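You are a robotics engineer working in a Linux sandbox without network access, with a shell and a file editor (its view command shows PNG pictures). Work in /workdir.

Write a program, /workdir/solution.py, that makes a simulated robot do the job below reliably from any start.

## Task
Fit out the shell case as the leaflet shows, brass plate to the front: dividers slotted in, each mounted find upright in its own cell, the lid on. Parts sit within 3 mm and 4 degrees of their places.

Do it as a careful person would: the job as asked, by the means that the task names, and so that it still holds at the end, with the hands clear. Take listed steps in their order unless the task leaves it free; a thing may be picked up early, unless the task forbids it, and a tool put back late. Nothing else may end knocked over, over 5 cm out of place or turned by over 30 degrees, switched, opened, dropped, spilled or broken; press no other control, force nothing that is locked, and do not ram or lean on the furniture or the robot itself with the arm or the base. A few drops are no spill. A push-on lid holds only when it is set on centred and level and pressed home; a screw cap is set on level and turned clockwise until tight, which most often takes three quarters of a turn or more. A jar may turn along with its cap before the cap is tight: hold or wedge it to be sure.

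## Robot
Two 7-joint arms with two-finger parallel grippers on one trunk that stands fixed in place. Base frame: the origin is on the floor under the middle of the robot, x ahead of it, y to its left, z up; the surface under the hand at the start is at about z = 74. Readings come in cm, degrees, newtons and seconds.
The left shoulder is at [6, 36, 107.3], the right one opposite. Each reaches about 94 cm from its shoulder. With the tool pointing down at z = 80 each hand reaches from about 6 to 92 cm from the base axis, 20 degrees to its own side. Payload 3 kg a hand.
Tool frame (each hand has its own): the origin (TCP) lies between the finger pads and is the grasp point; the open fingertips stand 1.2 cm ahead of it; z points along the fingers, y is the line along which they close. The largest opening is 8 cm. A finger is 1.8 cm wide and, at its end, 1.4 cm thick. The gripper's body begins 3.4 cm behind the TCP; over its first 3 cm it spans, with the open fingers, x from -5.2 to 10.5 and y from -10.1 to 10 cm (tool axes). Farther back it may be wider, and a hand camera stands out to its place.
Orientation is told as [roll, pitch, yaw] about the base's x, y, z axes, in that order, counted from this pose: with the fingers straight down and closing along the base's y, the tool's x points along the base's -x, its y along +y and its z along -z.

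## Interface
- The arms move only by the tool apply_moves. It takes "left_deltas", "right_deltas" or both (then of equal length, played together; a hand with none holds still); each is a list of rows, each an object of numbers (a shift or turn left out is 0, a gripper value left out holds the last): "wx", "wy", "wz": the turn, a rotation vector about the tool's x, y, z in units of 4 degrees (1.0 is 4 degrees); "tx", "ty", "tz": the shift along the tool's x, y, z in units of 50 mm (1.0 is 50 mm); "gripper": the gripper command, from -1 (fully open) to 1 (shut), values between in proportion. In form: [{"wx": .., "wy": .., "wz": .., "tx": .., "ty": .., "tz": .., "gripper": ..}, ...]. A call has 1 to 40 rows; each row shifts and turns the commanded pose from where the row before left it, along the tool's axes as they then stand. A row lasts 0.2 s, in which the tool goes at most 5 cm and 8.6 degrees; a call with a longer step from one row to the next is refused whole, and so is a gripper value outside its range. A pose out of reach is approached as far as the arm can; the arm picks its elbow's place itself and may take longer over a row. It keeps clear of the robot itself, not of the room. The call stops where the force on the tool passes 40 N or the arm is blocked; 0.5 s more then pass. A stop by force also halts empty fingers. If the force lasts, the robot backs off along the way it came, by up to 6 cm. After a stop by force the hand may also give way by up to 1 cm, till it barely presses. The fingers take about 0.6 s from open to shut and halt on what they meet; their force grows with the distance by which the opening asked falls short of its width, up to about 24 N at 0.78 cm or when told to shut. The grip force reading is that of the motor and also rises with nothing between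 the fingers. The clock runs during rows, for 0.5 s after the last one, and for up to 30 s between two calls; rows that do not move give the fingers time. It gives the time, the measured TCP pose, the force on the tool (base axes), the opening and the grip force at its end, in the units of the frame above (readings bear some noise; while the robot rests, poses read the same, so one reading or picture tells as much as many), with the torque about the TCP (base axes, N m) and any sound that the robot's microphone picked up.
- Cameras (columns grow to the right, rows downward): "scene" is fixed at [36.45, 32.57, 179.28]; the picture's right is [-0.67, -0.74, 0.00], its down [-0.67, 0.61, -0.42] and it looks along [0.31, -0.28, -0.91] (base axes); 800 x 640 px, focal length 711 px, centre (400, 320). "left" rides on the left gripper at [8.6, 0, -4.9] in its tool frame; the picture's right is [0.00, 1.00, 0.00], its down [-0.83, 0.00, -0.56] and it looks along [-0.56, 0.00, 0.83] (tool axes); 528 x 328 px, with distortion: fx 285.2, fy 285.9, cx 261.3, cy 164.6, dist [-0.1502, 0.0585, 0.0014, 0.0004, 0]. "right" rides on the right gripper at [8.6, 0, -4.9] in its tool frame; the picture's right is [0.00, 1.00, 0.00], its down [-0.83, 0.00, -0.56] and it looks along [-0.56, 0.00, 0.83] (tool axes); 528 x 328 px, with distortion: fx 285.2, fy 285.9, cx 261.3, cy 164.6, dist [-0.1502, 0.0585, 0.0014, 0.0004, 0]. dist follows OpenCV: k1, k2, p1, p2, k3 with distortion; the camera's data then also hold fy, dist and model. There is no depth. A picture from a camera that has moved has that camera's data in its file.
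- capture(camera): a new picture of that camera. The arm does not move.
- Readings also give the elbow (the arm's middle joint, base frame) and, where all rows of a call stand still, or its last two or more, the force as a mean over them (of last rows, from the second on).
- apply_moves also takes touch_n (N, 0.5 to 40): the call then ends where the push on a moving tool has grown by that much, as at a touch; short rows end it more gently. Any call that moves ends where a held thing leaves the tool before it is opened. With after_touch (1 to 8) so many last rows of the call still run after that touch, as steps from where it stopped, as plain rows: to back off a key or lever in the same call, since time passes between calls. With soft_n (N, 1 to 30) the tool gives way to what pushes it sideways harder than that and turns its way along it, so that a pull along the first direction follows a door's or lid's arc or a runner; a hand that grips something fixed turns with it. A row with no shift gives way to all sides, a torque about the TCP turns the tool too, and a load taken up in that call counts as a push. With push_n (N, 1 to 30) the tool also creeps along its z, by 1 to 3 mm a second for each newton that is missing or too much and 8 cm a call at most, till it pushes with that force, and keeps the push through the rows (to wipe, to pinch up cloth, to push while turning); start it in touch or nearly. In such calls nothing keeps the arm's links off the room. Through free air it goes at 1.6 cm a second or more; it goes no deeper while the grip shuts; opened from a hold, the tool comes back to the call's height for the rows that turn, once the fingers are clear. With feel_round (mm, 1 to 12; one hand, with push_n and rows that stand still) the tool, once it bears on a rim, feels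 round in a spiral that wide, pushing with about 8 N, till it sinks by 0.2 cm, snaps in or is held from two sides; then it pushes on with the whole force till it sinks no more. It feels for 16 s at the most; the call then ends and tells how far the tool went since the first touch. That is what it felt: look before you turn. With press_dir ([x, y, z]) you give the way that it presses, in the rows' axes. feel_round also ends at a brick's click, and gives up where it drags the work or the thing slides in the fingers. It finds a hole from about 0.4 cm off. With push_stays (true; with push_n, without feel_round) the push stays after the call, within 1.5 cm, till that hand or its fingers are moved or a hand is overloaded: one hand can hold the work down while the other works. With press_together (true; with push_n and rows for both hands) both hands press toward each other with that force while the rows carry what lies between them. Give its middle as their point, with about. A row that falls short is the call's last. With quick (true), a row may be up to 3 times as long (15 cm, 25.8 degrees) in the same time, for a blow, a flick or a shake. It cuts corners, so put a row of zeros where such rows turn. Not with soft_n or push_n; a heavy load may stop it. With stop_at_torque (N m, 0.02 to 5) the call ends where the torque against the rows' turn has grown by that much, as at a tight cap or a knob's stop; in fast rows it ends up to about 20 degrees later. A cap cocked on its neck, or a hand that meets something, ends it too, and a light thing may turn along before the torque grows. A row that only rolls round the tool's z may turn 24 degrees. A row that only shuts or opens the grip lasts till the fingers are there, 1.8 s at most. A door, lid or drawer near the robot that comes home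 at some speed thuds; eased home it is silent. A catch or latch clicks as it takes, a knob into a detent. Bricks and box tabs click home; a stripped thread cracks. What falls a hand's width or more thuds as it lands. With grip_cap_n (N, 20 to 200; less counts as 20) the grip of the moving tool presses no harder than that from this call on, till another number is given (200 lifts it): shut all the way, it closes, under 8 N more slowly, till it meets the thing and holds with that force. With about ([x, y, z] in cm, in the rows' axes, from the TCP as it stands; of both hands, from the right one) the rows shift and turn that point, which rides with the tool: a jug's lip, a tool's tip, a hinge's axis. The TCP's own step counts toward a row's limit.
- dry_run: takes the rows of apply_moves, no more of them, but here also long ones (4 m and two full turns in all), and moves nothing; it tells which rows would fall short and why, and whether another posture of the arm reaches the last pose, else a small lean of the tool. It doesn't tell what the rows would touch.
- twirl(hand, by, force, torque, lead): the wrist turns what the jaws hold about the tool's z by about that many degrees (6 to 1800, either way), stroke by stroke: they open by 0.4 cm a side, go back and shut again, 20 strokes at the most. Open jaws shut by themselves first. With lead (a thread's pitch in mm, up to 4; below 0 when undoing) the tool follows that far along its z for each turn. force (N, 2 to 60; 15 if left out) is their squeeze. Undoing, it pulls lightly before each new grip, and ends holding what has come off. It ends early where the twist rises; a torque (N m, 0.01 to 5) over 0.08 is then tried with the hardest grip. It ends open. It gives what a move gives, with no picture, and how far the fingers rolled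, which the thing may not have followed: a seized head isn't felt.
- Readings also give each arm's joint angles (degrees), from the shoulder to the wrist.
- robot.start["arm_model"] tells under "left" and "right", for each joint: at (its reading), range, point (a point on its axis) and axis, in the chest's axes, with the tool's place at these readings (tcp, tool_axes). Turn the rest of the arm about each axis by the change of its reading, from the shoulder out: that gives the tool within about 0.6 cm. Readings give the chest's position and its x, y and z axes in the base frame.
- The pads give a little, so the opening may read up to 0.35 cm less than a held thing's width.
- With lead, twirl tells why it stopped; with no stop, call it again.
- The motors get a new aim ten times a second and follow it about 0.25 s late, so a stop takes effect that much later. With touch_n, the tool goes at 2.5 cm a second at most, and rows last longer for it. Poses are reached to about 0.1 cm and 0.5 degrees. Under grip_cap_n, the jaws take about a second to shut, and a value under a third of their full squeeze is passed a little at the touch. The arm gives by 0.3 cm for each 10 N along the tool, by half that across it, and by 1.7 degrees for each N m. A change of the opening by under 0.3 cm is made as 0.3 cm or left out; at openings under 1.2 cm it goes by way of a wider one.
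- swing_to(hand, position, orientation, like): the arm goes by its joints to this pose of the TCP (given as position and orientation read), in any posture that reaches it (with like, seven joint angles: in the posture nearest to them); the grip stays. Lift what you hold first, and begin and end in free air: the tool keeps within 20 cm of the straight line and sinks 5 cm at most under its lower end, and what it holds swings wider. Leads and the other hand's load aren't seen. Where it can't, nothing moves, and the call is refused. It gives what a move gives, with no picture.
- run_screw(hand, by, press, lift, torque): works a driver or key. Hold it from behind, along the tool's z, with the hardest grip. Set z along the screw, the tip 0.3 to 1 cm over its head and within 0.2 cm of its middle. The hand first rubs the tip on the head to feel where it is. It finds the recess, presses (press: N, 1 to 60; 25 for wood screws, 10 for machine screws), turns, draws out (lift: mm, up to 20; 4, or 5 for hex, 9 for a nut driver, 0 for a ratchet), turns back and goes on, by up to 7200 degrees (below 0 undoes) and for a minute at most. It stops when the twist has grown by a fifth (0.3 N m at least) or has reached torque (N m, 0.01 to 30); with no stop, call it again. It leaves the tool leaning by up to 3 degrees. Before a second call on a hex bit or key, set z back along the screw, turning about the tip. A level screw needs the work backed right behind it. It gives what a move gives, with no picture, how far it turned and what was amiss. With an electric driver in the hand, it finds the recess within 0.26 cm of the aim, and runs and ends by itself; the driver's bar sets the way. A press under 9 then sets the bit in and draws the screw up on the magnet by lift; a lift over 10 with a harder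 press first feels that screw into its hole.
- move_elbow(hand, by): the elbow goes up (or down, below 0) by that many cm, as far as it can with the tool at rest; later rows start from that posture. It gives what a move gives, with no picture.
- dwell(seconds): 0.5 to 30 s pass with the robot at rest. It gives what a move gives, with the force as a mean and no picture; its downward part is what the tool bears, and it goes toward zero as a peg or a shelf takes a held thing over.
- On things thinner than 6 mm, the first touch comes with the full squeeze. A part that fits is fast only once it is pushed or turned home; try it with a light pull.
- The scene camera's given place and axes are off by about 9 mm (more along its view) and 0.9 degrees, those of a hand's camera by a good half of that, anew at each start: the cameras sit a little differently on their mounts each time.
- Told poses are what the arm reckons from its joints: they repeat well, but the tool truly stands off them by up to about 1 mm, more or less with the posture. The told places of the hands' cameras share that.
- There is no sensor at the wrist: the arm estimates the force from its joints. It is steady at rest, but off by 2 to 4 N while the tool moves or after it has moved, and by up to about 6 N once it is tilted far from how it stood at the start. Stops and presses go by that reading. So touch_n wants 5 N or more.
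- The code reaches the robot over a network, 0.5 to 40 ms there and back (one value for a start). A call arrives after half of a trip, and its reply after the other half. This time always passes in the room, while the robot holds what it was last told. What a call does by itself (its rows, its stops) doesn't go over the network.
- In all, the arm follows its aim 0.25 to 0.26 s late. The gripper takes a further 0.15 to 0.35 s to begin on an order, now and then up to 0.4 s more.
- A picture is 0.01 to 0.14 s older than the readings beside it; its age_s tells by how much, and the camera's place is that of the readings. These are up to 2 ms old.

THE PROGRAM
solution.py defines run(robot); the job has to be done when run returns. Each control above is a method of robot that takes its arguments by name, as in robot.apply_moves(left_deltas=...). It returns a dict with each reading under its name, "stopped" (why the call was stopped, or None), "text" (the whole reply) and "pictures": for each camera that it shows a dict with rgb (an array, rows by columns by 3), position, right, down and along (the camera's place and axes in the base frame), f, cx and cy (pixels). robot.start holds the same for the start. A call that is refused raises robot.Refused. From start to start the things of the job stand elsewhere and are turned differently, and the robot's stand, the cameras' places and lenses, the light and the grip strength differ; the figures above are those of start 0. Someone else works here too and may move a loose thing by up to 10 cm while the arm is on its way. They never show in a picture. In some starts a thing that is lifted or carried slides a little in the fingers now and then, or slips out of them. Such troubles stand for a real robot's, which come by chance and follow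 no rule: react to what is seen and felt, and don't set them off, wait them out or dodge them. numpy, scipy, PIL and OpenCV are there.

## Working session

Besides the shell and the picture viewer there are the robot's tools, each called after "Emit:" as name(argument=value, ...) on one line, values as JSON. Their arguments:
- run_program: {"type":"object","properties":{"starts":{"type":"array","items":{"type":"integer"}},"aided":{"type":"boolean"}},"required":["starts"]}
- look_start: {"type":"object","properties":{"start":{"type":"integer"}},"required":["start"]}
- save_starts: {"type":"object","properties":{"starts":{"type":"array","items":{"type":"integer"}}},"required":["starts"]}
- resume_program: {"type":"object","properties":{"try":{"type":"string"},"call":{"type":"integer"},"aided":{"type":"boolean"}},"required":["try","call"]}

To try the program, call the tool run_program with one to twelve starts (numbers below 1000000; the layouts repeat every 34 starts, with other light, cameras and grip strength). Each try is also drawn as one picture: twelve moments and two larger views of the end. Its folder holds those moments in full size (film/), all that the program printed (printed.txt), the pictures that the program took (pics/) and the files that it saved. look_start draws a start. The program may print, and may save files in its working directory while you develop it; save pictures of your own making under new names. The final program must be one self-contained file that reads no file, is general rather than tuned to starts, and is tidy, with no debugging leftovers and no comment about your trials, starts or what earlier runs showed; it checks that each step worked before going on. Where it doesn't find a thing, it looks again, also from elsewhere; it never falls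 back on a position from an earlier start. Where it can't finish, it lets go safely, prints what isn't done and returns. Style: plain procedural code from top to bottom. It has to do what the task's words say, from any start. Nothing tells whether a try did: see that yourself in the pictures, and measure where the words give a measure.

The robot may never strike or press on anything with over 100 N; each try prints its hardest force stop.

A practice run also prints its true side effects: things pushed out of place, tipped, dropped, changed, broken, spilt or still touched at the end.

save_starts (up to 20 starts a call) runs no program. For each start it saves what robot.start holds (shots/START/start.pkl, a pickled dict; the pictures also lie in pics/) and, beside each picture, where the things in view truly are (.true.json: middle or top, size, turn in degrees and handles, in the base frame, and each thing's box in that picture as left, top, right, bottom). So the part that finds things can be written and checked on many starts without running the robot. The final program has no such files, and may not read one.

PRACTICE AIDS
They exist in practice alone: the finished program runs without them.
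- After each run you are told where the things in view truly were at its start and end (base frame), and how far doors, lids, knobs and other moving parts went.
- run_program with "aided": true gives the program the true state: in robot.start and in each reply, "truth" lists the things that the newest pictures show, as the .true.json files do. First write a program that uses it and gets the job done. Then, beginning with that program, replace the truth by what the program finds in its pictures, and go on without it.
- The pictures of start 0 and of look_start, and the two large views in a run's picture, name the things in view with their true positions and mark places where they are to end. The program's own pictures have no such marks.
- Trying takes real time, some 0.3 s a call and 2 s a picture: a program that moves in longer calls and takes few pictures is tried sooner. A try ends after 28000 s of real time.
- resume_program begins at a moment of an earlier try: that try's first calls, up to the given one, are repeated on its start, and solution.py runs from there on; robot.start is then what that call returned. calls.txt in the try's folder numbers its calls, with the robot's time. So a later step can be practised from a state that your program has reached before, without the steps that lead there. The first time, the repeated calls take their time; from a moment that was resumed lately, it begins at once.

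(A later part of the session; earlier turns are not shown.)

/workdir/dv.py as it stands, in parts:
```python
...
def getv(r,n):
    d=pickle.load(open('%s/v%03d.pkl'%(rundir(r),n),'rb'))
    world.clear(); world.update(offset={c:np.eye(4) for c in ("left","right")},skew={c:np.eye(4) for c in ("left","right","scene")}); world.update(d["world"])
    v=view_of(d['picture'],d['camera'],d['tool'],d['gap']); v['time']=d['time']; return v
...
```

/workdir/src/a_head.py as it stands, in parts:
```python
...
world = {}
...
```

```bash
cd /workdir && cat src/h_dividers.py src/k_main.py
```

```text
# ---------------------------------------------------------------- the dividers

def half_turned(pose, turn):
    return pose @ flat_pose((0, 0, 0), turn)


def divider_hold(kind, ahead, height):
    """The tool on a divider's faces, its camera toward the -y end, which lies that far ahead."""
    return tool_pose((0, ahead - DIVIDER_LENGTH[kind] / 2, height), 90)


def turn_into_slot(hand, slot, hold):
    """The half turn with which a hand best brings a divider to its slot; None if it gets there with neither."""
    turn = max((0, 180), key=lambda turn: spare_reach(hand, half_turned(slot_pose(slot), turn) @ hold))
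    return turn if spare_reach(hand, half_turned(slot_pose(slot), turn) @ hold) > 0.6 else None


def sees_end(hand, ahead):
    """Whether the end of a divider that a hand holds shows in its camera's picture."""
    return ahead < CAMERA_PLACE[0] - 0.85 + world["mount"][hand][4:] @ (-CAMERA_AXIS[2], CAMERA_AXIS[0])


def ways_into_slot(slot, pose, gap=DIVIDER_GAP, choices=2):
    """Hands, grips and turns that take an upright divider from a pose to a slot, the best first."""
    kind = slot[0]
    ways = []
    for hand, flip, ahead, height, turn in product(SIDE, (0, 180), ENDS_AHEAD[kind][:choices], DIVIDER_GRIPS, (0, 180)):
        hold = divider_hold(kind, ahead, height)
        pick, place = half_turned(pose, flip) @ hold, half_turned(slot_pose(slot), turn) @ hold
        spare = min(spare_reach(hand, pick), spare_reach(hand, place))
        if spare > 0.6:
            swing = abs(tool_angles(hand, pick)[1] - tool_angles(hand, place)[1])
            merit = (min(room_round(pick, gap, kind), 0.3) - height / 10 + ahead / 50 + 0.1 * sees_end(hand, ahead)
                     - swing / 5000 + min(spare, 2) / 50)
            ways.append((merit, hand, half_turned(pose, flip), hold, turn))
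    return sorted(ways, key=lambda way: -way[0])


def draw_board_near(kind):
    """Pulls a board nearer till a hand reaches its far divider from straight above."""
    hand = world["stock"][kind]
    slot = next(slot for slot in reversed(SLOTS) if slot[0] == kind)
    for _ in range(3):
        for distance in np.arange(0, MOST_PULL, 0.5):
            if ways_into_slot(slot, holder_rows(kind)[-1] @ pose_of((0.2 - distance, 0, 0)), choices=1):
                break
        if distance == 0:
            return
        slide_board(hand, -distance - 0.6)


def locate_divider(kind):
    hand = world["stock"][kind]
    holders = carried(world["boards"][hand], (HOLDERS_AHEAD[0], 0, 2))

    def nearest(view):
        note_finds(view)
        world["lid"] = lid_in(view, world["lid"])
        return next((pose for pose in spot_dividers(view, kind, hand)
                     if all(np.linalg.norm(pose[:3, 3] - point) > 2 for point in world["loose"][kind])), None)

    return seek(f"a {kind} divider", hand, holders + (-2, 0, 0), nearest, 30)


def take_divider(hand, kind, pose, hold):
    """Grips a divider and lifts it from its holders; tells whether it is in the hand."""
    set_gap(hand, DIVIDER_GAP)
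    travel(hand, pose @ pose_of((0, -2, 4.5)) @ hold)
    view = look(hand)
    seen = fit_outline([view], pose, divider_outline(kind), (0, 0, 0.5, 0.3, 0.3, 0), (12, 6))[0]
    seen, share, _ = fit_outline([view], seen, end_outline(kind, ANY_CHANGE), (0, 0, 0.5, 0.3, 0.3, 0), (4, 2))
    print("   hover", view["n"], ps(inverse(pose) @ seen), round(share, 2), _)
    if share < 0.5 or apart(seen, pose)[0] > 0.7:
        return False
    if move(hand, seen @ pose_of(UP * 2.5) @ hold, seen @ hold, step=0.5, touch_n=TOUCH):
        settle(hand, seen @ hold)
        gap = grasp(hand); st(hand, "gripped")
        if DIVIDER_WIDTHS[0] < gap < DIVIDER_WIDTHS[1]:
            rise(hand, seen[2, 3] + hold[2, 3] + 1.5, step=0.3)
            rise(hand, DIVIDER_CARRY)
            return True
        set_gap(hand, DIVIDER_GAP)
    rise(hand, CLEAR)
    return False


def hover_over_case(hand, goal, height, screens):
    """Carries a part to the pose that goal() gives, and looks whether the case still stands there."""
    for _ in range(3):
        travel(hand, at_height(goal(), height), height, step=3)
        view = look(hand)
        view["screens"] = screens(view["tool"])
        if check_case(view):
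            return
        see_case(hand)
    raise Trouble("the case cannot be made out")


def divider_on_wall(view, kind, rough):
    """The pose of a divider that stands on a wall of the case, under the hand."""
    outline, spread = end_outline(kind, MORE_TEAL), (0, 0, 0.5, 0.15, 0.5, 0)
    fits = [fit_outline([view], rough @ pose_of((0, slid, 0)), outline, spread, (width, 10, 3, 2))
            for slid, width in ((0, 30), (0, 10), (0.6, 14), (-0.6, 14), (1.2, 14))]
    fits = [fit for fit in fits if fit[1] > 0.5 and abs((inverse(rough) @ fit[0])[0, 3]) < 0.3]
    fit = max(fits, key=lambda fit: fit[1] + 0.2 * (fit[2][4] < 0.1) - apart(fit[0], rough)[0] / 5, default=[rough])
    print("   held", view["n"], ps(inverse(rough) @ fit[0]), fit[1:])
    return fit[0]


def gauge_divider(hand, slot, turn, hold, height):
    """Stands the held divider on a wall, which levels it, and gives the tool's pose on it."""
    kind, place, yaw = slot

    def on_wall():
        middle = np.sign(place) * np.add(CASE_HALF, CASE_INSIDE) / 2
        tops = [world["case"] @ flat_pose((*side * middle, CASE_HEIGHT), yaw + turn) for side in (-1, 1)]
        return max(tops, key=lambda top: spare_reach(hand, top @ hold)) @ hold

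    hover_over_case(hand, on_wall, height, lambda tool: [divider_box(kind, tool @ inverse(hold))])
    move(hand, shifted(on_wall(), 0.3 * UP), step=0.3, touch_n=TOUCH)
    move(hand, shifted(on_wall(), -1.2 * UP), step=0.1, touch_n=JAM)
    rough = tool_now(hand) @ inverse(tool_pose((0, *hold[1:3, 3]), 90)); print("   on wall", ps(inverse(on_wall() @ inverse(hold)) @ rough))
    pose = divider_on_wall(look(hand), kind, flat_pose((*rough[:2, 3], TABLE + CASE_HEIGHT), yaw_of(rough)))
    hold = inverse(pose) @ tool_now(hand)
    rise(hand, tool_now(hand)[2, 3] + 0.8, step=0.4)
    return hold


def lower_divider(hand, slot, turn, hold):
    """Lets one end into its slot and pushes it home, then the other; tells whether the divider slid down."""
    def stage(height, back, slant=0.0, aside=0.0, swing=0.0):
        """The tool with the divider's -y end raised, drawn back and set aside, and its other end lifted and swung."""
        end = pose_of((0, -DIVIDER_LENGTH[slot[0]] / 2, 0))
        moved = pose_of((aside, back, height), turned((slant, 0, swing)))
        return half_turned(slot_pose(slot), turn) @ end @ moved @ inverse(end) @ hold

    def rub(start, *stages):
        """Rubs what rests on an edge to and fro, so that it drops into its slot."""
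        slack = world["aim"][hand] @ inverse(stage(*start))
        move(hand, *[slack @ stage(*each) for each in stages], step=0.1, turn=0.4, touch_n=JAM)

    above, inside = (CASE_DEPTH + 0.5, 0.15, 3), CASE_DEPTH - 0.55
    hover_over_case(hand, lambda: stage(*above), stage(*above)[2, 3], lambda tool: [divider_box(slot[0], tool @ inverse(hold))])
    settle(hand, stage(*above), 0.035)
    for start, *stages in (
            [(inside + 0.2, 0.15, 3, aside) for aside in (0, 0.25, -0.25, 0)],
            [(inside, 0.15, 3), (inside, -0.25, 3)],
            [(inside, -0.2), (inside - 0.1, -0.2, 0, 0, 1.5), (inside - 0.3, -0.2, 0, 0, -1.5), (inside - 0.4, -0.2)]):
        creep(hand, stage(*start))
        rub(start, *stages); print("   step", ps(hold @ inverse(stage(0, 0)) @ tool_now(hand) @ inverse(hold)), reading(hand, "wrist_force"))
    for _ in range(2):
        creep(hand, stage(-0.2, -0.17)); print("   step D", ps(hold @ inverse(stage(0, 0)) @ tool_now(hand) @ inverse(hold)), reading(hand, "wrist_force"))
        if (tool_now(hand) - stage(0, 0))[2, 3] < 0.25:
            return True
    return False


def seat_divider(slot, hand, turn, hold):
    """Puts the held divider into its slots and lets it go; one that missed them hangs askew and is carried higher."""
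    height = DIVIDER_CARRY
    for aside, along in ((0, 0), (0, 0), (0.15, 0), (-0.15, 0), (0, -0.15), (0, 0.15), (0.3, -0.1), (-0.3, -0.1)):
        hold = gauge_divider(hand, slot, turn, hold, height)
        if lower_divider(hand, slot, turn, shifted(hold, (aside, along, 0))):
            set_gap(hand, DIVIDER_GAP)
            rise(hand, CLEAR, step=0.5)
            return
        look(hand); pt(slot[0])
        height = DIVIDER_CARRY + 4
        rise(hand, height, step=0.3)
    raise Trouble(f"a {slot[0]} divider does not go into its slots")


def locate_loose_divider(slot, point):
    """The pose of a divider that has left the fingers near a point, be it in its slot or not."""
    near = [np.array([*point[:2], TABLE + 2]) + offset for offset in ((0, 0, 0), (-5, 8, 0), (5, -8, 0))]
    for target in near + table_places(point):
        hand = nearer_hand(target)
        views = [look_from_afar(hand, target, 30, bearing(hand, target) / 3 + yaw, lean) for yaw, lean in ((-40, -4), (0, 28), (40, -4))]
        note_finds(views[1])
        world["lid"] = lid_in(views[1], world["lid"])
        world["case"] = case_in(views[1], world["case"])
        pose = spot_loose_divider(views, slot, target)
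        print("FALLEN", views[0]["n"], None if pose is None else ps(pose @ pose_of(UP * 1.3))); pt(slot[0])
        if pose is not None:
            return pose
    raise Trouble(f"a {slot[0]} divider is nowhere to be seen")


def grip_fallen(hand, tool, gap, width):
    """Comes down along the tool's axis, grips something that wide and lifts it; tells whether it did."""
    set_gap(hand, gap)
    above = tool @ pose_of(-3.5 * UP)
    travel(hand, above, CLEAR + 2)
    settle(hand, above)
    creep(hand, tool, step=0.35)
    st(hand, "at fallen %.2f" % apart(tool_now(hand), tool)[0])
    if (apart(tool_now(hand), tool)[0] < 0.5 and abs(set_gap(hand, max(width - 0.7, 0), grip_cap_n=20) - width) < 0.4
            and abs(grasp(hand, grip_cap_n=200) - width) < 0.3):
        st(hand, "gripped")
        rise(hand, tool[2, 3] + 3, step=0.4)
        rise(hand, CLEAR + 2)
        return True
    st(hand, "missed")
    set_gap(hand, gap, grip_cap_n=200)
    move(hand, above, step=0.5)
    return False


def ways_to_hand_over(slot, pose):
    """For a lying divider: a hand that takes it by its edges, and how the other hand then gets it by its faces."""
    kind = slot[0]
    ways = []
    for giver, flip, from_end, camera in product(SIDE, (0, 180), (0.7, 1.3, 2.2, 3.5, 4.5, 5.7), (1, -1)):
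        lying = half_turned(pose, flip)
        down, along = np.array([-np.sign(lying[2, 0]), 0, 0]), np.array([0, camera, 0])
        grip = pose_of((0, DIVIDER_LENGTH[kind] / 2 - from_end, DIVIDER_HEIGHT / 2) + down * (DIVIDER_THICK / 2 + 0.15 - FINGERTIP),
                       np.array([along, np.cross(down, along), down]).T)
        ahead, or_else = ENDS_AHEAD[kind]
        apart_enough = DIVIDER_LENGTH[kind] - from_end - ahead > 9
        hold = divider_hold(kind, ahead if apart_enough and sees_end(OTHER[giver], ahead) else or_else, DIVIDER_GRIPS[0])
        meeting = min((pose_of(HANDOVER, turned((45 * SIDE[giver], 0, 0)) @ turned(UP * yaw)) for yaw in (90, -90)),
                      key=lambda each: (each @ grip)[2, 2])
        turn = turn_into_slot(OTHER[giver], slot, hold)
        if turn is not None and spare_reach(giver, lying @ grip) > 0.4:
            room = room_round(shifted(lying @ grip, 0.45 * UP), LYING_GAP)
            if room > 0.03:
                ways.append((min(room, 0.25) + 0.03 * camera - abs(from_end - 2) / 50, giver, lying, grip, meeting, hold, turn))
    return sorted(ways, key=lambda way: -way[0])


def hand_over(giver, gives, takes, squeeze, widths):
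    """The other hand takes a part over in the air, closing toward a gap; tells whether it has it."""
    taker = OTHER[giver]
    rise(giver, HANDOVER[2] - 4, step=3)
    move(giver, gives, step=3, turn=5, rest=3)
    settle(giver, gives)
    set_gap(taker, 7.5)
    move(taker, takes @ pose_of(-9 * UP), takes @ pose_of(-3 * UP), step=3, rest=3)
    settle(taker, takes @ pose_of(-3 * UP))
    st(giver, "giver %.2f %.2f" % apart(tool_now(giver), gives)); look(taker)
    taken = creep(taker, takes, step=0.5) and widths[0] < grasp(taker, squeeze) < widths[1]
    st(taker, "taker %.2f %.2f" % apart(tool_now(taker), takes))
    leaver, world["holding"] = (giver, taker) if taken else (taker, giver)
    set_gap(leaver, max(widths[1] + 1.5, 4.5))
    back = world["aim"][leaver] @ pose_of(-8 * UP)
    move(leaver, back, step=1.5)
    move(leaver, shifted(back, (0, SIDE[leaver] * 8, 0)))
    park(leaver)
    return taken


def squared_up(pose):
    """The upright or lying pose by which a loose divider is gripped, and by how much it leans off that."""
    roll = np.degrees(np.arctan2(pose[2, 0], pose[2, 2]))
    lean = roll if abs(roll) < 40 else roll - 90 * np.sign(roll)
    rest = lean if abs(lean) < 13 else lean - 12 * np.sign(lean)
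    middle = pose_of(UP * DIVIDER_HEIGHT / 2)
    return nudged(pose @ middle, (0, rest, 0, 0, 0, 0)) @ inverse(middle), abs(rest)


def ways_for_loose(slot, pose):
    """The ways to take a loose divider for which the fingers have room."""
    level, lean = squared_up(pose)
    if tilt_of(level) > 45:
        return ways_to_hand_over(slot, level)
    gap = DIVIDER_GAP + np.radians(lean) * DIVIDER_HEIGHT
    return [(*way, gap) for way in ways_into_slot(slot, level, gap) if room_round(way[2] @ way[3], gap) > 0]


def take_loose_divider(kind, way):
    """Picks up a divider however it rests; gives the hand, its turn and its hold, or None if that failed."""
    if tilt_of(way[2]) <= 45:
        _, hand, pose, hold, turn, gap = way
        return (hand, turn, hold) if grip_fallen(hand, pose @ hold, gap, DIVIDER_THICK) else None
    _, giver, pose, grip, meeting, hold, turn = way
    if not grip_fallen(giver, pose @ grip, LYING_GAP, DIVIDER_HEIGHT):
        return None
    if not any(hand_over(giver, meeting @ grip, meeting @ hold, 0.0, DIVIDER_WIDTHS) for _ in range(2)):
        raise Trouble(f"a {kind} divider cannot be handed over")
    return OTHER[giver], turn, hold


def shift_divider(kind, pose, attempt):
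    """Slides the board off a divider that the fingers cannot take, or the divider nearer or along its length."""
    middle = pose @ pose_of(UP * DIVIDER_HEIGHT / 2)
    level = flat_pose(middle[:3, 3] - 0.1 * UP, wrapped(heading(middle[:3, 1]) - 90, 180))
    hand, end = nearer_hand(level[:3, 3]), DIVIDER_LENGTH[kind] / 2
    before = world["boards"][hand]
    behind, aside, _ = carried(inverse(before), level[:3, 3]) - (BOARD_HALF[0], 0, 0)
    too_far = max(0.5 - spare_reach(hand, level @ tool_pose((0, 0, FINGERTIP))), 0)

    def room(side):
        return min(room_round(level @ tool_pose((0, side * y, FINGERTIP + 0.4)), 0) for y in (-end - 2.3, end + 1.5, end + 3.5))

    print("   shift behind %.1f too far %.1f" % (behind, too_far))
    if 0 < behind < 3.5 + too_far and abs(aside) < BOARD_HALF[1] and world["drawn"][hand] < 11 and attempt % 4 < 3:
        slide_board(hand, behind - too_far - 4.2)
        return
    if too_far:
        shove(hand, level @ pose_of((DIVIDER_HEIGHT / 2, 0, 0)), (-min(too_far + 0.3, 4), 0, 0), force=JAM)
    else:
        side = max((-SIDE[hand], SIDE[hand])[::(-1) ** (attempt // 4 + 1)], key=lambda side: min(room(side), 0.1))
        shove(hand, level @ pose_of((0, -side * end, 0)), (0, 4.5 * side, 0), 0.1, JAM)
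    survey(hand)
    world["drawn"][hand] += (before - world["boards"][hand])[0, 3]


def take_stock_divider(slot, attempt):
    """Takes a divider from its holders; gives the hand, its turn and its hold, or None if that failed."""
    ways = ways_into_slot(slot, locate_divider(slot[0]))
    if not ways:
        draw_board_near(slot[0])
        return None
    merit, hand, pose, hold, turn = ways[attempt // 2 % len(ways)]
    print("divider", slot, hand, "merit %.2f" % merit, ps(pose), hold[2, 3], turn)
    return (hand, turn, hold) if take_divider(hand, slot[0], pose, hold) else None


def sits_in_slot(slot, pose):
    ends = [(0, side * DIVIDER_LENGTH[slot[0]] / 2, DIVIDER_HEIGHT / 2) for side in (-1, 1)]
    seen = carried(inverse(slot_pose(slot)) @ pose, ends)
    return np.all(np.abs(seen[seen[:, 1].argsort()] - ends) < (0.6, 3.0, 0.6)) and tilt_of(pose) < 30


def slot_divider(slot):
    """Fits a divider into a slot; one that was dropped goes first, if the fingers can get at it."""
    kind, loose, misses = slot[0], world["loose"][slot[0]], 0
    for attempt in range(14):
        pose, ways = None, []
        if loose:
            pose = locate_loose_divider(slot, loose.pop())
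            if sits_in_slot(slot, pose):
                world["slotted"].append(slot); print("RESULT divider", ps(inverse(slot_pose(slot)) @ pose))
                return
            loose.append(pose[:3, 3])
            ways = [] if misses > 1 and squared_up(pose)[1] > 3 else ways_for_loose(slot, pose); print("   ways", [float(round(way[0], 2)) for way in ways[:6]], "tilt %.0f" % tilt_of(pose))
        if not ways and world["taken"][kind] == len(HOLDERS_AHEAD):
            shift_divider(kind, pose, attempt)
            misses = 0
            continue
        try:
            held = take_loose_divider(kind, ways[attempt // 3 % len(ways)]) if ways else take_stock_divider(slot, attempt)
            if held is None:
                misses += 1
                continue
            seat_divider(slot, *held)
            left_at = slot_pose(slot)
        except Slipped as slip:
            left_at = slip.args[0] @ pose_of((-2, 0, 0))
        if ways:
            loose.pop()
        else:
            world["taken"][kind] += 1
        loose.append(left_at[:3, 3])
    raise Trouble(f"a {kind} divider does not go into its slots")


# ---------------------------------------------------------------- the job

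def look_round():
    """Finds the case, the boards, the lid and the finds, and calibrates both hand cameras."""
    for hand in SIDE:
        park(hand)
    frames = spot_frames(look("scene"))
    world["case"] = frames.get("case", flat_pose((*WORK_MIDDLE, TABLE)))
    world["lid"] = frames.get("lid")
    match_arms({hand: calibrate(hand) for hand in SIDE})
    for hand in SIDE:
        survey(hand)
    if len(world["stock"]) < len(DIVIDER_LENGTH):
        raise Trouble("the dividers are not where their boards are")
    if world["lid"] is None:
        world["lid"] = seek("the lid", "left", beside_case("left"), lid_in)


def draw_work_near():
    distance = min(world["case"][0, 3] - CASE_WORKS_AT, MOST_PULL)
    if distance > 1:
        slide_case(-distance)
    for kind in DIVIDER_LENGTH:
        draw_board_near(kind)


def put_case_back():
    if world["drawn"]["case"] > MAY_STAY + 0.3:
        slide_case(world["drawn"]["case"] - MAY_STAY + 0.2)


def put_work_back():
    put_case_back()
    for hand in [*SIDE] * 3:
        if world["drawn"][hand] > MAY_STAY / 2:
            slide_board(hand, world["drawn"][hand])


def check_finds():
    for name in FINDS:
        if not true_up_find(nearer_hand(cell_pose(name)[:3, 3]), name):
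            world["placed"].remove(name)
            place_find(name)


def do_job():
    look_round(); mark("looked")
    tidy_finds(); mark("tidied")
    draw_work_near(); mark("drawn")
    for slot in SLOTS:
        slot_divider(slot)
    mark("slotted")
    place_finds(); mark("placed")
    put_case_back()
    check_finds(); mark("checked")
    put_lid_on(); mark("shut")


def let_go():
    """Sets down whatever a hand still holds, and clears both hands away."""
    if world["holding"] is not None:
        with suppress(Slipped):
            put_back(world["holding"])
    for hand in SIDE:
        rise(hand, CLEAR + 4)
    for hand in SIDE:
        park(hand)


def undone():
    return ([f"a {slot[0]} divider" for slot in SLOTS if slot not in world["slotted"]]
            + [f"the {name}" for name in FINDS if name not in world["placed"]] + ["the lid"] * (not world["shut"]))


def run(robot):
    cameras = ("scene", *SIDE)
    world.update(robot=robot, reply=robot.start, holding=None, boards={}, stock={}, finds={},
                 taken={kind: 0 for kind in DIVIDER_LENGTH}, loose={kind: [] for kind in DIVIDER_LENGTH},
                 slotted=[], placed=[], shut=False, drawn={"case": 0.0, "left": 0.0, "right": 0.0},
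                 mount={camera: np.zeros(6) for camera in cameras}, skew={camera: np.eye(4) for camera in cameras},
                 offset={hand: np.eye(4) for hand in SIDE}, gains={camera: np.ones(3, np.float32) for camera in cameras})
    world["aim"] = {hand: tool_now(hand) for hand in SIDE}
    for stage in (do_job, put_work_back):
        try:
            stage()
        except (Trouble, robot.Refused) as trouble:
            print(f"Stopped: {trouble}. Not fitted: {', '.join(undone()) or 'nothing'}.")
        let_go()
```

```bash
cd /workdir && cat src/g_looks.py; cat t69.py dv.py ed.py
```

```text
# ---------------------------------------------------------------- looking for things

def look_from(hand, pose):
    """A view from a pose, with empty fingers opened out of its way."""
    travel(hand, pose)
    if world["holding"] != hand and reading(hand, "finger_gap") < MAX_GAP - 0.3:
        set_gap(hand, MAX_GAP)
    return look(hand)


def look_from_afar(hand, point, distance, yaw=0.0, lean=12.0):
    """A view of a point, from as far over it as the arm reaches."""
    return look_from(hand, within_reach(hand, looking_at(point, distance, yaw, lean), 1.5))


def look_from_above(hand, point):
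    """A close view straight down on a point."""
    poses = [tool_pose((*point[:2], TABLE + 15), yaw, 22) @ pose_of(-CAMERA_PLACE) for yaw in range(-180, 180, 15)]
    yaw = tool_angles(hand, world["aim"][hand])[1]
    return look_from(hand, min(poses, key=lambda pose: abs(tool_angles(hand, pose)[1] - yaw)
                               + 1000 * max(0, 2 - spare_reach(hand, pose))))


def table_places(point):
    """Places from which all of the work area is seen, the nearest to a point first."""
    return sorted((np.array([x, y, TABLE]) for x in (60, 80) for y in (-48, -24, -1, 24, 48)),
                  key=lambda place: np.linalg.norm(place - point))


def seek(what, hand, point, spot, distance=34.0):
    """Looks at a point, then round it, then all over the table, till spot(view) finds something."""
    near = [(hand, point + offset) for offset in ((0, 0, 0), (-6, 7, 0), (4, -7, 0))]
    for camera, place in near + [(nearer_hand(place), place) for place in table_places(point)]:
        found = spot(look_from_afar(camera, place, distance))
        if found is not None:
            return found
    raise Trouble(f"{what} is nowhere to be seen")


def case_in(view, otherwise=None):
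    """The case's pose, if the view shows it well."""
    outline = shut_case_outline if world["shut"] else case_outline
    view["screens"] = seated_dividers()
    fits = [fit_outline([view], world["case"], outline, ON_TABLE, (20, 12, 6, 3, 2))]
    if fits[0][1] < 0.7:
        fits += [fit_outline([view], rough, outline, ON_TABLE, (20, 12, 6, 3, 2))
                 for what, rough in spot_frames(view).items() if what == "case" or world["shut"]]
    pose, share, doubt = max(fits, key=lambda fit: fit[1])
    return pose if share > 0.5 and doubt.max() < 0.15 else otherwise


def see_case(hand):
    world["case"] = seek("the case", hand, world["case"][:3, 3] + (-1, 0, 2), case_in, 28)


def check_case(view, outline=case_outline, least=0.5):
    """Brings the case's pose up to date from a close view; tells whether it is about where it was."""
    view["screens"] = view.get("screens", []) + seated_dividers()
    fits = [fit_outline([view], world["case"], outline, (0, 0, 0.2, 0.1, 0.1, 0), (*wide, 10, 5, 3, 2)) for wide in ((), (22,))]
    pose, share, _ = max(fits, key=lambda fit: fit[1] - apart(fit[0], world["case"])[0] / 4)
    print("   check_case", view["n"], ps(inverse(world["case"]) @ pose), round(share, 2))
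    if share < least or apart(pose, world["case"])[0] > (1.0 if share > 0.85 else 0.4):
        return False
    world["case"] = pose
    return True


def lid_resting(pose):
    """How the lid lies at this place, on whatever of the case and the boards is under it."""
    local = plane_points(np.eye(4), CASE_HALF, 0.5).reshape(-1, 3)
    points = carried(pose, local)
    supports = [(world["case"], CASE_HALF, CASE_HEIGHT - LID_LIP / 2)] + [(board, BOARD_HALF, BOARD_THICK) for board in world["boards"].values()]
    heights = np.max([(beyond_edge(support, half, points) < 0) * top for support, half, top in supports], 0)
    *slope, height = linprog((0, 0, 1), -(local + UP), -heights, bounds=(None, None)).x
    return nudged(at_height(pose, TABLE + height), (*np.degrees(np.arctan((slope[1], -slope[0]))), 0, 0, 0, 0))


def lid_in(view, otherwise=None):
    """The lid's pose, if the view shows it well."""
    rough = spot_frames(view).get("lid")
    if rough is None:
        return otherwise
    fits = []
    for turn, height in product((0, 90), (BOARD_THICK, CASE_HEIGHT / 2, CASE_HEIGHT)):
        guess = spot_knob(view, rough @ flat_pose(UP * height, turn), 4)[0]
        if height > BOARD_THICK:
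            guess = spot_knob(view, lid_resting(guess), 4)[0]
        free = 0.1 * tilt_of(guess)
        guess = fit_outline([view], guess, lid_outline, (free, free, 3, 0.3, 0.3, free / 5), (20, 12, 6))[0]
        fits.append(fit_outline([view], guess, lid_outline, (0.7 + free, 0.7 + free, 1, 0.3, 0.3, 0.3), (6, 3, 2)))
    pose, share, doubt = max(fits, key=lambda fit: fit[1] - apart(spot_knob(view, fit[0], 3)[0], fit[0])[0] / 3)
    return pose if share > 0.55 and doubt[3:].max() < 0.15 else otherwise


def slot_pose(slot):
    _, place, yaw = slot
    return world["case"] @ flat_pose((*place, CASE_FLOOR), yaw)


def divider_box(kind, pose):
    return (nudged(pose, (0, 0, 0, 0, 0, DIVIDER_HEIGHT / 2)),
            np.array([DIVIDER_THICK, DIVIDER_LENGTH[kind], DIVIDER_HEIGHT]) / 2)


def seated_dividers():
    return [divider_box(slot[0], slot_pose(slot)) for slot in world["slotted"]]


def balance(hand, colours, true_tints):
    """Sets the gains of a hand's camera so that the median of these colours comes out true."""
    gains = world["gains"][hand] * true_tints / np.median(colours.reshape(-1, 3), 0)
    world["gains"][hand] = np.float32(gains / gains.mean())


def sight_fingers(views):
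    """Finds how far a hand's fingers stand off where its arm reckons them, from views that show them open."""
    hand = views[0]["camera"]
    own = [dict(view, told=inverse(view["tool"]) @ view["told"], open=np.ones_like(open_pixels(view))) for view in views]
    offset, share, _ = fit_outline(own, np.eye(4), finger_outline, (0, 0, 0, 0.5, 0.5, 0.5), (14, 6, 3, 2))
    print("   fingers", hand, round(share, 2), offset[:3, 3])
    if share > 0.7 and np.linalg.norm(offset[:3, 3]) < 0.5:
        world["offset"][hand] = offset
        world["aim"][hand] = world["aim"][hand] @ offset
        world["mount"][hand][3:] -= offset[:3, 3] @ own[0]["told"][:3, :3]


def even_out_mount(views, case):
    """Makes the camera's place on its hand agree best with where each view sees the case; gives the case's pose."""
    def moved(values):
        return case @ flat_pose((*values[6:8], 0), values[8])

    def misses(values):
        steps = [inverse(nudged(view["told"], values[:6])) @ moved(values) @ eye for view, eye in zip(views, eyes)]
        return np.concatenate([np.r_[0.4 * turn_vector(step), step[:3, 3]] for step in steps])

    hand = views[0]["camera"]
    eyes = [inverse(fit_outline([view], case, empty_case_outline, np.full(6, 2), (6, 3, 2, 1.5))[0]) @ view["pose"] for view in views]
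    values = least_squares(misses, np.r_[world["mount"][hand], 0, 0, 0]).x
    world["mount"][hand] = values[:6]
    return moved(values)


def calibrate(hand):
    """Finds how the hand's camera truly sits and how it tints colours, from views of the empty case."""
    turn = -SIDE[hand] * 90
    balance(hand, look_from_afar(hand, world["case"][:3, 3], 34)["image"], WOOD)
    for _ in range(3):
        rough = seek("the case", hand, world["case"][:3, 3], lambda view: spot_frames(view).get("case"))
        views = [look_from_afar(hand, rough[:3, 3] + (x, y, 2), distance, yaw, lean) for x, y, distance, yaw, lean in
                 ((-3, 0, 25, 0, 12), (1, 0, 21, 0, -18), (-5, 0, 16, turn / 3, 0),
                  (0, -turn / 30, 25, turn, 10), (0, 0, 21, turn * 1.4, -15))]
        spread = (0.6, 0.6, 0.6, 0.5, 0.5, 0.5)
        case = fit_outline(views[:1], rough, case_outline, ON_TABLE, (30, 20, 12, 6))[0]
        case = fit_outline(views, case, case_outline, ON_TABLE, (14, 8, 4), spread)[0]
        world["case"], share, _ = fit_outline(views, case, empty_case_outline, ON_TABLE, (2, 1.5), spread)
        print("calibrate", hand, round(share, 2), world["mount"][hand], ps(world["case"]))
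        if share > 0.75:
            world["case"] = even_out_mount(views, world["case"]); print("   evened", world["mount"][hand], ps(world["case"]))
            sight_fingers(views)
            colours, seen = top_view(views[0], plane_points(shifted(world["case"], UP * CASE_FLOOR), (6, 7), 0.3))
            balance(hand, colours[seen], FELT)
            return world["case"]
        world["mount"][hand] = np.zeros(6)
    raise Trouble("the case cannot be made out")


def match_arms(cases):
    """Makes both arms reckon alike, from where each of them has seen the case."""
    if np.less(apart(*cases.values()), (0.8, 1.2)).all():
        world["case"] = flat_pose(np.mean([case[:3, 3] for case in cases.values()], 0),
                                  np.mean([yaw_of(case) for case in cases.values()]))
        for hand, case in cases.items():
            world["skew"][hand] = world["case"] @ inverse(case)
            world["aim"][hand] = world["skew"][hand] @ world["aim"][hand]


def beside_case(hand):
    """The middle of the stretch of table on the hand's side of the case."""
    return world["case"][:3, 3] + (0, SIDE[hand] * (CASE_HALF[1] + BOARD_HALF[1] + 4), 0)


def note_finds(view):
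    """Notes the loose finds that a view shows, and gives them."""
    seen = {name: pose for name, pose in spot_finds(view).items() if name not in world["placed"]}
    world["finds"].update(seen)
    return seen


def survey(hand, *former):
    """Notes the board on the hand's side of the case, which may still be at a former pose, and the finds round it."""
    def board_in(view):
        note_finds(view)
        world["lid"] = lid_in(view, world["lid"])
        known = [world["boards"][hand], *former] if hand in world["boards"] else []
        guesses = [nudged(pose, (0, 0, 0, -back, 0, 0)) for pose in known for back in range(4)]
        for kind in DIVIDER_LENGTH:
            pair = spot_dividers(view, kind, hand)
            if len(pair) == 2 and world["stock"].setdefault(kind, hand) == hand and not world["taken"][kind]:
                guesses = [at_height(nudged(pair[0], (0, 0, 0, -HOLDERS_AHEAD[0], 0, 0)), TABLE)]
        fits = [fit_outline([view], guess, board_outline, (0, 0, 0.3, 0.3, 0.3, 0), (8, 4, 2)) for guess in guesses]
        pose, share, _ = max(fits, key=lambda fit: fit[1], default=(None, 0, None))
        if fits: print("   board", view["n"], ps(guesses[0]), ps(pose), [float(round(fit[1], 2)) for fit in fits])
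        return pose if share > 0.3 else None

    middle = world["boards"][hand][:3, 3] if hand in world["boards"] else beside_case(hand)
    world["boards"][hand] = seek(f"the {hand} board", hand, middle + (-4, 0, 0), board_in, 40)


def hand_points(gap):
    """Points on the outside of the fingers, the gripper's body and its camera, in tool axes."""
    finger = [(x, side * (gap / 2 + y), z) for side in (-1, 1) for x in np.linspace(-0.9, 0.9, 5)
              for y, z in ((0, 1.2), (0.45, 1.2), (0.95, 1.2), (1.4, 1.2), (1.4, -0.6), (1.95, -1.5), (2.5, -2.4))]
    body = [(x, y, -3.4) for x in (-2, 2) for y in range(-10, 11, 2)]
    return np.array(finger + body + [(x, y, -4.6) for x in (-5.2, 7.2, 9, 11) for y in (-2.2, 0, 2.2)])


def frame_boxes(pose, width, height):
    """The four bars of a frame of the case's size, as boxes."""
    return [(pose @ pose_of(outward * (CASE_HALF[k] - width / 2) + UP * height / 2),
             np.abs(outward) * width / 2 + along * CASE_HALF[1 - k] + UP * height / 2) for k, outward, along in walls()]


def holder_rows(kind):
    return [world["boards"][world["stock"][kind]] @ pose_of((ahead, 0, BOARD_THICK)) for ahead in HOLDERS_AHEAD]


def standing_dividers(but):
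    """Boxes round the dividers in the case and in their holders, but for the next one of the kind named."""
    return seated_dividers() + [divider_box(kind, row) for kind in world["stock"]
                                for row in holder_rows(kind)[world["taken"][kind] + (kind == but):]]


def obstacles(but=None):
    """Boxes round what stands on the table, but for the finds and the next divider of the kind named."""
    boxes = frame_boxes(world["case"], CASE_HALF[0] - CASE_INSIDE[0], CASE_HEIGHT) + standing_dividers(but)
    boxes += [(world["case"], (*CASE_HALF, CASE_FLOOR)), (world["lid"], (*CASE_HALF, LID_TOP)), (world["lid"], (0.9, 0.9, KNOB_TOP))]
    return boxes + [(row @ pose_of((0, side * HOLDERS_ASIDE, HOLDER_HALF[2])), HOLDER_HALF)
                    for kind in world["stock"] for row in holder_rows(kind) for side in (-1, 1)]


def grey_things():
    """Boxes round what has a divider's grey and a known place."""
    return standing_dividers(None) + [(cell_pose(name) @ pose_of((LABEL_AHEAD, 0, 0)), (*LABEL_HALF, 0)) for name in FINDS]


def room_round(tool, gap, but=None):
    """How far the open hand at this pose stays from the table's things, but for the one it takes."""
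    points = carried(tool, hand_points(gap))
    bodies = [(np.linalg.norm((points - pose[:3, 3])[:, :2], axis=1) - 2.05, TABLE + 3.4)
              for name, pose in world["finds"].items() if name != but]
    bodies += [(beyond_edge(pose, half[:2], points), pose[2, 3] + half[2]) for pose, half in obstacles(but)]
    over_boards = min(np.maximum(beyond_edge(board, BOARD_HALF, points), points[:, 2] - TABLE - BOARD_THICK).min()
                      for board in world["boards"].values())
    if over_boards < 0.1 or points[:, 2].min() < TABLE + 0.1:
        return -1.0
    return min(np.maximum(level, points[:, 2] - top).min() for level, top in bodies)


# ---------------------------------------------------------------- sliding things

def shove(hand, face, shift, gap=7.0, force=25.0):
    """Slides a thing along the x or y axis of a pose on its face, where the fingertips bear; tells how far."""
    way = face[:3, :3] @ unit(np.array(shift, float))
    back = 0.8 + (FINGER_HALF if shift[0] else gap / 2 + FINGER_THICK)
    for lean, yaw in product(range(25), (0, 180)):
        start = shifted(face @ tool_pose((0, 0, 0), yaw, lean if yaw else -lean) @ pose_of(-FINGERTIP * UP), -back * way)
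        end = shifted(start, (np.linalg.norm(shift) + 0.8) * way)
        if (min(spare_reach(hand, pose) for pose in (start, end)) > 0.7
                and carried(start, CAMERA_CORNER)[2] > TABLE + CASE_HEIGHT + 0.2):
            break
    set_gap(hand, gap)
    gone = 0.0
    if travel(hand, at_height(start, CLEAR - 2)) and move(hand, shifted(start, UP), step=0.5, touch_n=TOUCH):
        if not creep(hand, start, step=0.5):
            move(hand, shifted(world["aim"][hand], 0.1 * UP))
    if apart(tool_now(hand), start)[0] < 0.5:
        move(hand, shifted(world["aim"][hand], (end - start)[:3, 3]), step=SLIDE_STEP * force / 25, touch_n=force)
        st(hand, "shoved")
        gone = max((tool_now(hand) - start)[:3, 3] @ way - 0.8, 0)
        move(hand, shifted(world["aim"][hand], -0.8 * way), step=0.4, touch_n=JAM)
    rise(hand, CLEAR)
    return gone


def slide_case(distance):
    """Slides the case by its front wall: away from the robot, or toward it below 0."""
    hand = nearer_hand(world["case"][:3, 3])
    wall = CASE_HALF[0] if distance > 0 else CASE_INSIDE[0]
    for _ in range(3):
        see_case(hand)
        before = world["case"]
        face = nudged(before, (0, 0, 0, -wall, 0, CASE_HEIGHT - 1.5 - (distance > 0)))
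        world["case"] = nudged(before, (0, 0, 0, np.sign(distance) * shove(hand, face, (distance, 0, 0)), 0, 0))
        see_case(hand)
        gone = (world["case"] - before)[0, 3]
        world["drawn"]["case"] -= gone
        print("case slid", ps(world["case"]), world["drawn"])
        if abs(distance) - abs(gone) < 0.5:
            return
        distance -= gone


def slide_board(hand, distance):
    """Pulls a board nearer by its foremost divider or by its holders, or pushes it back by its front edge."""
    survey(hand)
    before = world["boards"][hand]
    kind = next(kind for kind in world["stock"] if world["stock"][kind] == hand)
    standing = holder_rows(kind)[world["taken"][kind]:]
    if distance > 0:
        face, gap = before @ pose_of((-BOARD_HALF[0], 0, 0.35)), 7.0
    elif standing:
        face, gap = standing[0] @ pose_of((DIVIDER_THICK / 2, 0, 1.3)), 5.0
    else:
        face, gap = holder_rows(kind)[0] @ pose_of((HOLDER_HALF[0] - 0.1, 0, 0.3)), MAX_GAP
    gone = np.sign(distance) * shove(hand, face, (distance, 0, 0), gap)
    world["boards"][hand] = nudged(before, (0, 0, 0, gone, 0, 0))
    survey(hand, before)
    world["drawn"][hand] += before[0, 3] - world["boards"][hand][0, 3]
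    print("board slid", hand, ps(before), ps(world["boards"][hand]), world["drawn"])
from dv import *
ims=[]
for r,n,h in (('145',41,'left'),('145',45,'left'),('146',83,'right'),('146',93,'right')):
    v=getv('/workdir/runs/063_start'+r,n); v2=getv('/workdir/runs/063_start'+r,n+1); b=world['boards'][h]; v=getv('/workdir/runs/063_start'+r,n)
    ims.append(overlay(v,[(b,board_outline)],1.5)); print([ (t['name'],t['centre']) for t in world['truth'] if 'board' in t['name']], ps(b))
tile(ims,2)
import pickle,glob,sys,cv2,numpy as np
def ps(T):
    t, y = tilt_and_yaw(T)
    return "[%.2f %.2f %.2f | y %.2f t %.2f %.2f]" % (*T[:3, 3], y, t[0], t[1])
def lib():
    g={"ps":ps}
    for f in sorted(glob.glob('/workdir/src/[a-z]_*.py')): exec(compile(open(f).read(),f,'exec'),g)
    return g
globals().update({k:v for k,v in lib().items() if not k.startswith('__')})
np.set_printoptions(precision=2, suppress=True, linewidth=160)
def rundir(r): return glob.glob('/workdir/runs/%03d_*'%r)[0] if isinstance(r,int) else r
def getv(r,n):
    d=pickle.load(open('%s/v%03d.pkl'%(rundir(r),n),'rb'))
    world.clear(); world.update(offset={c:np.eye(4) for c in ("left","right")},skew={c:np.eye(4) for c in ("left","right","scene")}); world.update(d["world"])
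    v=view_of(d['picture'],d['camera'],d['tool'],d['gap']); v['time']=d['time']; return v
def bgr(v): return np.clip(v['image'],0,255).astype(np.uint8)[:,:,::-1].copy()
def ps(T):
    t, y = tilt_and_yaw(T)
    return "[%.2f %.2f %.2f | y %.2f t %.2f %.2f]" % (*T[:3, 3], y, t[0], t[1])
def overlay(v,items,scale=2):
    im=cv2.resize(bgr(v),None,fx=scale,fy=scale,interpolation=cv2.INTER_CUBIC)
    for pose,outline in items:
        s=find_edges(v,pose,outline,2)
        if not len(s['found']): continue
        u=project(v,carried(pose,s['points'])); m=np.abs(((u-s['pixels'])*s['normals']).sum(1))
        for p,ok in zip(u,s['found']&(m<1.2)):
            cv2.circle(im,tuple(np.round(((p+.5)*scale-.5)*8).astype(int).tolist()),10,(0,255,0) if ok else (0,0,255),-1,cv2.LINE_AA,3)
    return im
def tile(ims,cols,out='/workdir/v/a.png',labels=None):
    h=max(i.shape[0] for i in ims); w=max(i.shape[1] for i in ims)
    ims=[cv2.copyMakeBorder(i,0,h-i.shape[0],0,w-i.shape[1],0) for i in ims]
    for i,l in zip(ims,labels or []): cv2.putText(i,str(l),(4,16),0,0.55,(0,255,255),2)
    while len(ims)%cols: ims.append(np.zeros_like(ims[0]))
    cv2.imwrite(out,np.vstack([np.hstack(ims[i:i+cols]) for i in range(0,len(ims),cols)]))
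if __name__=='__main__':
    r=sys.argv[1]; r=int(r) if r.isdigit() else r; sc=float(sys.argv[2]); ns=[int(a) for a in sys.argv[4:]]
    tile([cv2.resize(bgr(getv(r,n)),None,fx=sc,fy=sc,interpolation=cv2.INTER_CUBIC if sc>1 else cv2.INTER_AREA) for n in ns],int(sys.argv[3]),labels=ns)
def sub(f,a,b,n=1):
    s=open('/workdir/src/'+f).read(); assert a in s,(f,a); open('/workdir/src/'+f,'w').write(s.replace(a,b,n))
def func(f,name,new):
    """replace a top-level function"""
    import re
    s=open('/workdir/src/'+f).read()
    m=re.search(r'^def %s\(.*?(?=^\n\n\S|\Z)'%name,s,re.S|re.M); assert m,(f,name)
    open('/workdir/src/'+f,'w').write(s[:m.start()]+new.strip('\n')+'\n'+s[m.end():])
```

```bash
cd /workdir && python3 dv.py runs/063_start145 1.5 2 16 22 41 45 && grep -n "board" runs/063_start145/printed.txt | head -20; ls runs/063_start145 | head -30
```

```text
7:   board 16 [71.90 27.51 74.00 | y -3.12 t 0.00 0.00] [72.28 27.50 74.00 | y -3.16 t 0.00 0.00] [0.73]
8:   board 17 [72.83 -28.61 74.00 | y -0.03 t 0.00 0.00] [72.73 -28.58 74.00 | y -0.16 t 0.00 0.00] [0.81]
13:   board 22 [71.90 27.55 74.00 | y -3.24 t 0.00 0.00] [72.38 27.49 74.00 | y -3.19 t 0.00 0.00] [0.72]
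15:   board 23 [69.94 27.65 74.00 | y -2.87 t 0.00 0.00] [70.44 27.63 74.00 | y -2.95 t 0.00 0.00] [0.72]
16:board slid left [72.38 27.49 74.00 | y -3.19 t 0.00 0.00] [70.44 27.63 74.00 | y -2.95 t 0.00 0.00] {'case': np.float64(8.735283814885364), 'left': np.float64(1.9423188698310554), 'right': 0.0}
17:   board 24 [69.93 27.69 74.00 | y -2.95 t 0.00 0.00] [70.38 27.65 74.00 | y -2.99 t 0.00 0.00] [0.72]
19:   board 25 [69.43 27.63 74.00 | y -2.95 t 0.00 0.00] [69.93 27.62 74.00 | y -3.00 t 0.00 0.00] [0.71]
20:board slid left [70.38 27.65 74.00 | y -2.99 t 0.00 0.00] [69.93 27.62 74.00 | y -3.00 t 0.00 0.00] {'case': np.float64(8.735283814885364), 'left': np.float64(2.3894812111667534), 'right': 0.0}
21:   board 26 [72.83 -28.57 74.00 | y -0.16 t 0.00 0.00] [72.75 -28.59 74.00 | y -0.16 t 0.00 0.00] [0.8]
24:   board 27 [69.81 -28.59 74.00 | y -0.21 t 0.00 0.00] [69.66 -28.56 74.00 | y -0.35 t 0.00 0.00] [0.84]
25:board slid right [72.75 -28.59 74.00 | y -0.16 t 0.00 0.00] [69.66 -28.56 74.00 | y -0.35 t 0.00 0.00] {'case': np.float64(8.735283814885364), 'left': np.float64(2.3894812111667534), 'right': np.float64(3.096541096380747)}
93:   board 41 [69.93 27.62 74.00 | y -3.00 t 0.00 0.00] [71.25 27.57 74.00 | y -3.06 t 0.00 0.00] [0.72, 0.71, 0.7, 0.61]
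121:   board 45 [71.25 27.57 74.00 | y -3.06 t 0.00 0.00] [71.17 27.58 74.00 | y -3.06 t 0.00 0.00] [0.7, 0.7, 0.59, 0.7]
149:   board 49 [71.17 27.58 74.00 | y -3.06 t 0.00 0.00] [68.31 27.72 74.00 | y -3.00 t 0.00 0.00] [0.7, 0.7, 0.71, 0.74]
176:   board 53 [68.31 27.72 74.00 | y -3.00 t 0.00 0.00] [68.46 27.75 74.00 | y -2.97 t 0.00 0.00] [0.71, 0.58, 0.54, 0.57]
177:   board 54 [68.46 27.75 74.00 | y -2.97 t 0.00 0.00] [68.44 27.73 74.00 | y -2.94 t 0.00 0.00] [0.71, 0.57, 0.55, 0.57, 0.71, 0.57, 0.55, 0.57]
178:board slid left [68.46 27.75 74.00 | y -2.97 t 0.00 0.00] [68.44 27.73 74.00 | y -2.94 t 0.00 0.00] {'case': np.float64(8.735283814885364), 'left': np.float64(4.033708350054255), 'right': np.float64(3.096541096380747)}
206:   board 58 [68.44 27.73 74.00 | y -2.94 t 0.00 0.00] [68.45 27.73 74.00 | y -2.94 t 0.00 0.00] [0.71, 0.57, 0.55, 0.57]
234:   board 62 [68.45 27.73 74.00 | y -2.94 t 0.00 0.00] [68.42 27.70 74.00 | y -3.00 t 0.00 0.00] [0.69, 0.56, 0.55, 0.59]
262:   board 66 [68.42 27.70 74.00 | y -3.00 t 0.00 0.00] [68.39 27.72 74.00 | y -2.98 t 0.00 0.00] [0.69, 0.57, 0.57, 0.58]
calls.txt
film
film.png
m_end.pkl
pics
printed.txt
solution.py
v001.pkl
v002.pkl
v003.pkl
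v004.pkl
v005.pkl
v006.pkl
v007.pkl
v008.pkl
v009.pkl
v010.pkl
v011.pkl
v012.pkl
v013.pkl
v014.pkl
v015.pkl
v016.pkl
v017.pkl
v018.pkl
v019.pkl
v020.pkl
v021.pkl
v022.pkl
v023.pkl
```

View /workdir/v/a.png

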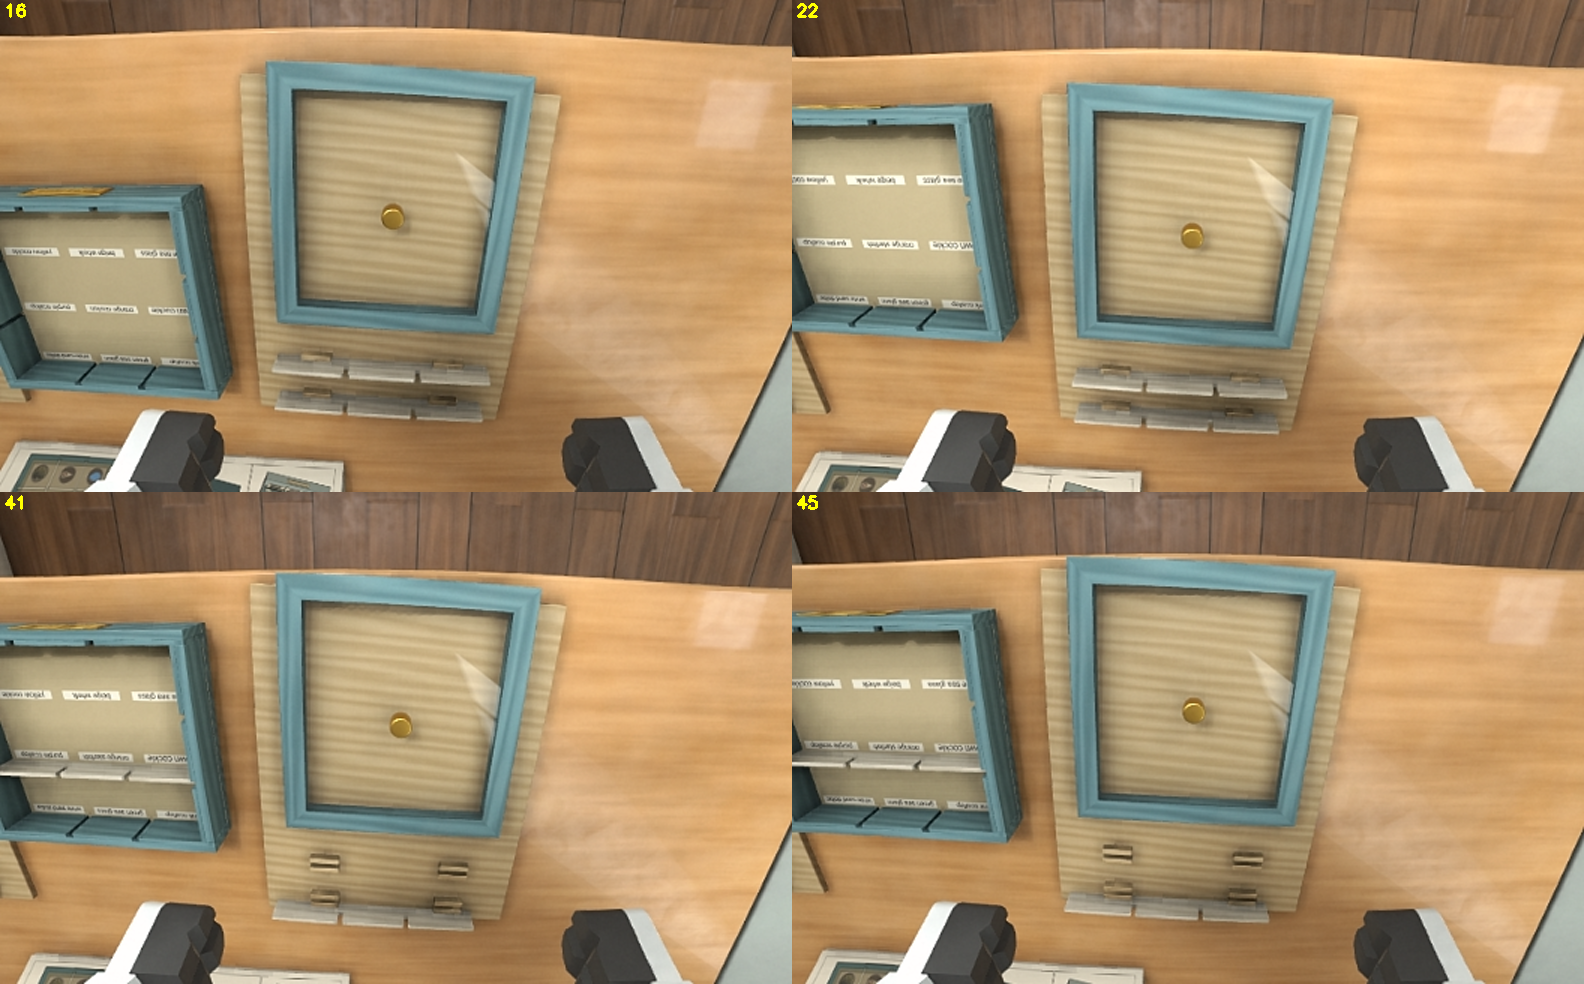

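```bash
cd /workdir && cat > t70.py <<'E'
from dv import *
import re,os
rows=[]
for d in sorted(glob.glob('/workdir/runs/05[5-9]_*')+glob.glob('/workdir/runs/06*_*')):
    if not os.path.exists(d+'/printed.txt'): continue
    for n in re.findall(r'   board (\d+) ',open(d+'/printed.txt').read()):
        if not os.path.exists('%s/v%03d.pkl'%(d,int(n))): continue
        v=getv(d,int(n)); h=v['camera']
        T=[t for t in (world.get('truth') or []) if 'board' in t['name']]
        if not T or h not in world['boards']: continue
        t=min(T,key=lambda t:abs(t['centre'][1]-world['boards'][h][1,3]))
        kind=[k for k in world['stock'] if world['stock'][k]==h]
        rows.append((d,int(n),h,t['centre'],t['yaw'],world['taken'][kind[0]] if kind else 0))
print(len(rows),[sum(r[5]==k for r in rows) for k in (0,1,2)]); print(rows[0],t)
pickle.dump(rows,open('boardrows.pkl','wb'))
E
python3 t70.py
```

```text
320 [170, 0, 150]
('/workdir/runs/055_start110', 24, 'left', [71.8, 33.8, 74.8], -93.0, 0) {'name': 'mounted shell board', 'centre': [71.2, -28.5, 74.8], 'size': [26.0, 34.0, 1.7], 'yaw': -90.0, 'tilt': 0, 'foot_top_z': [74.0, 75.7]}
```

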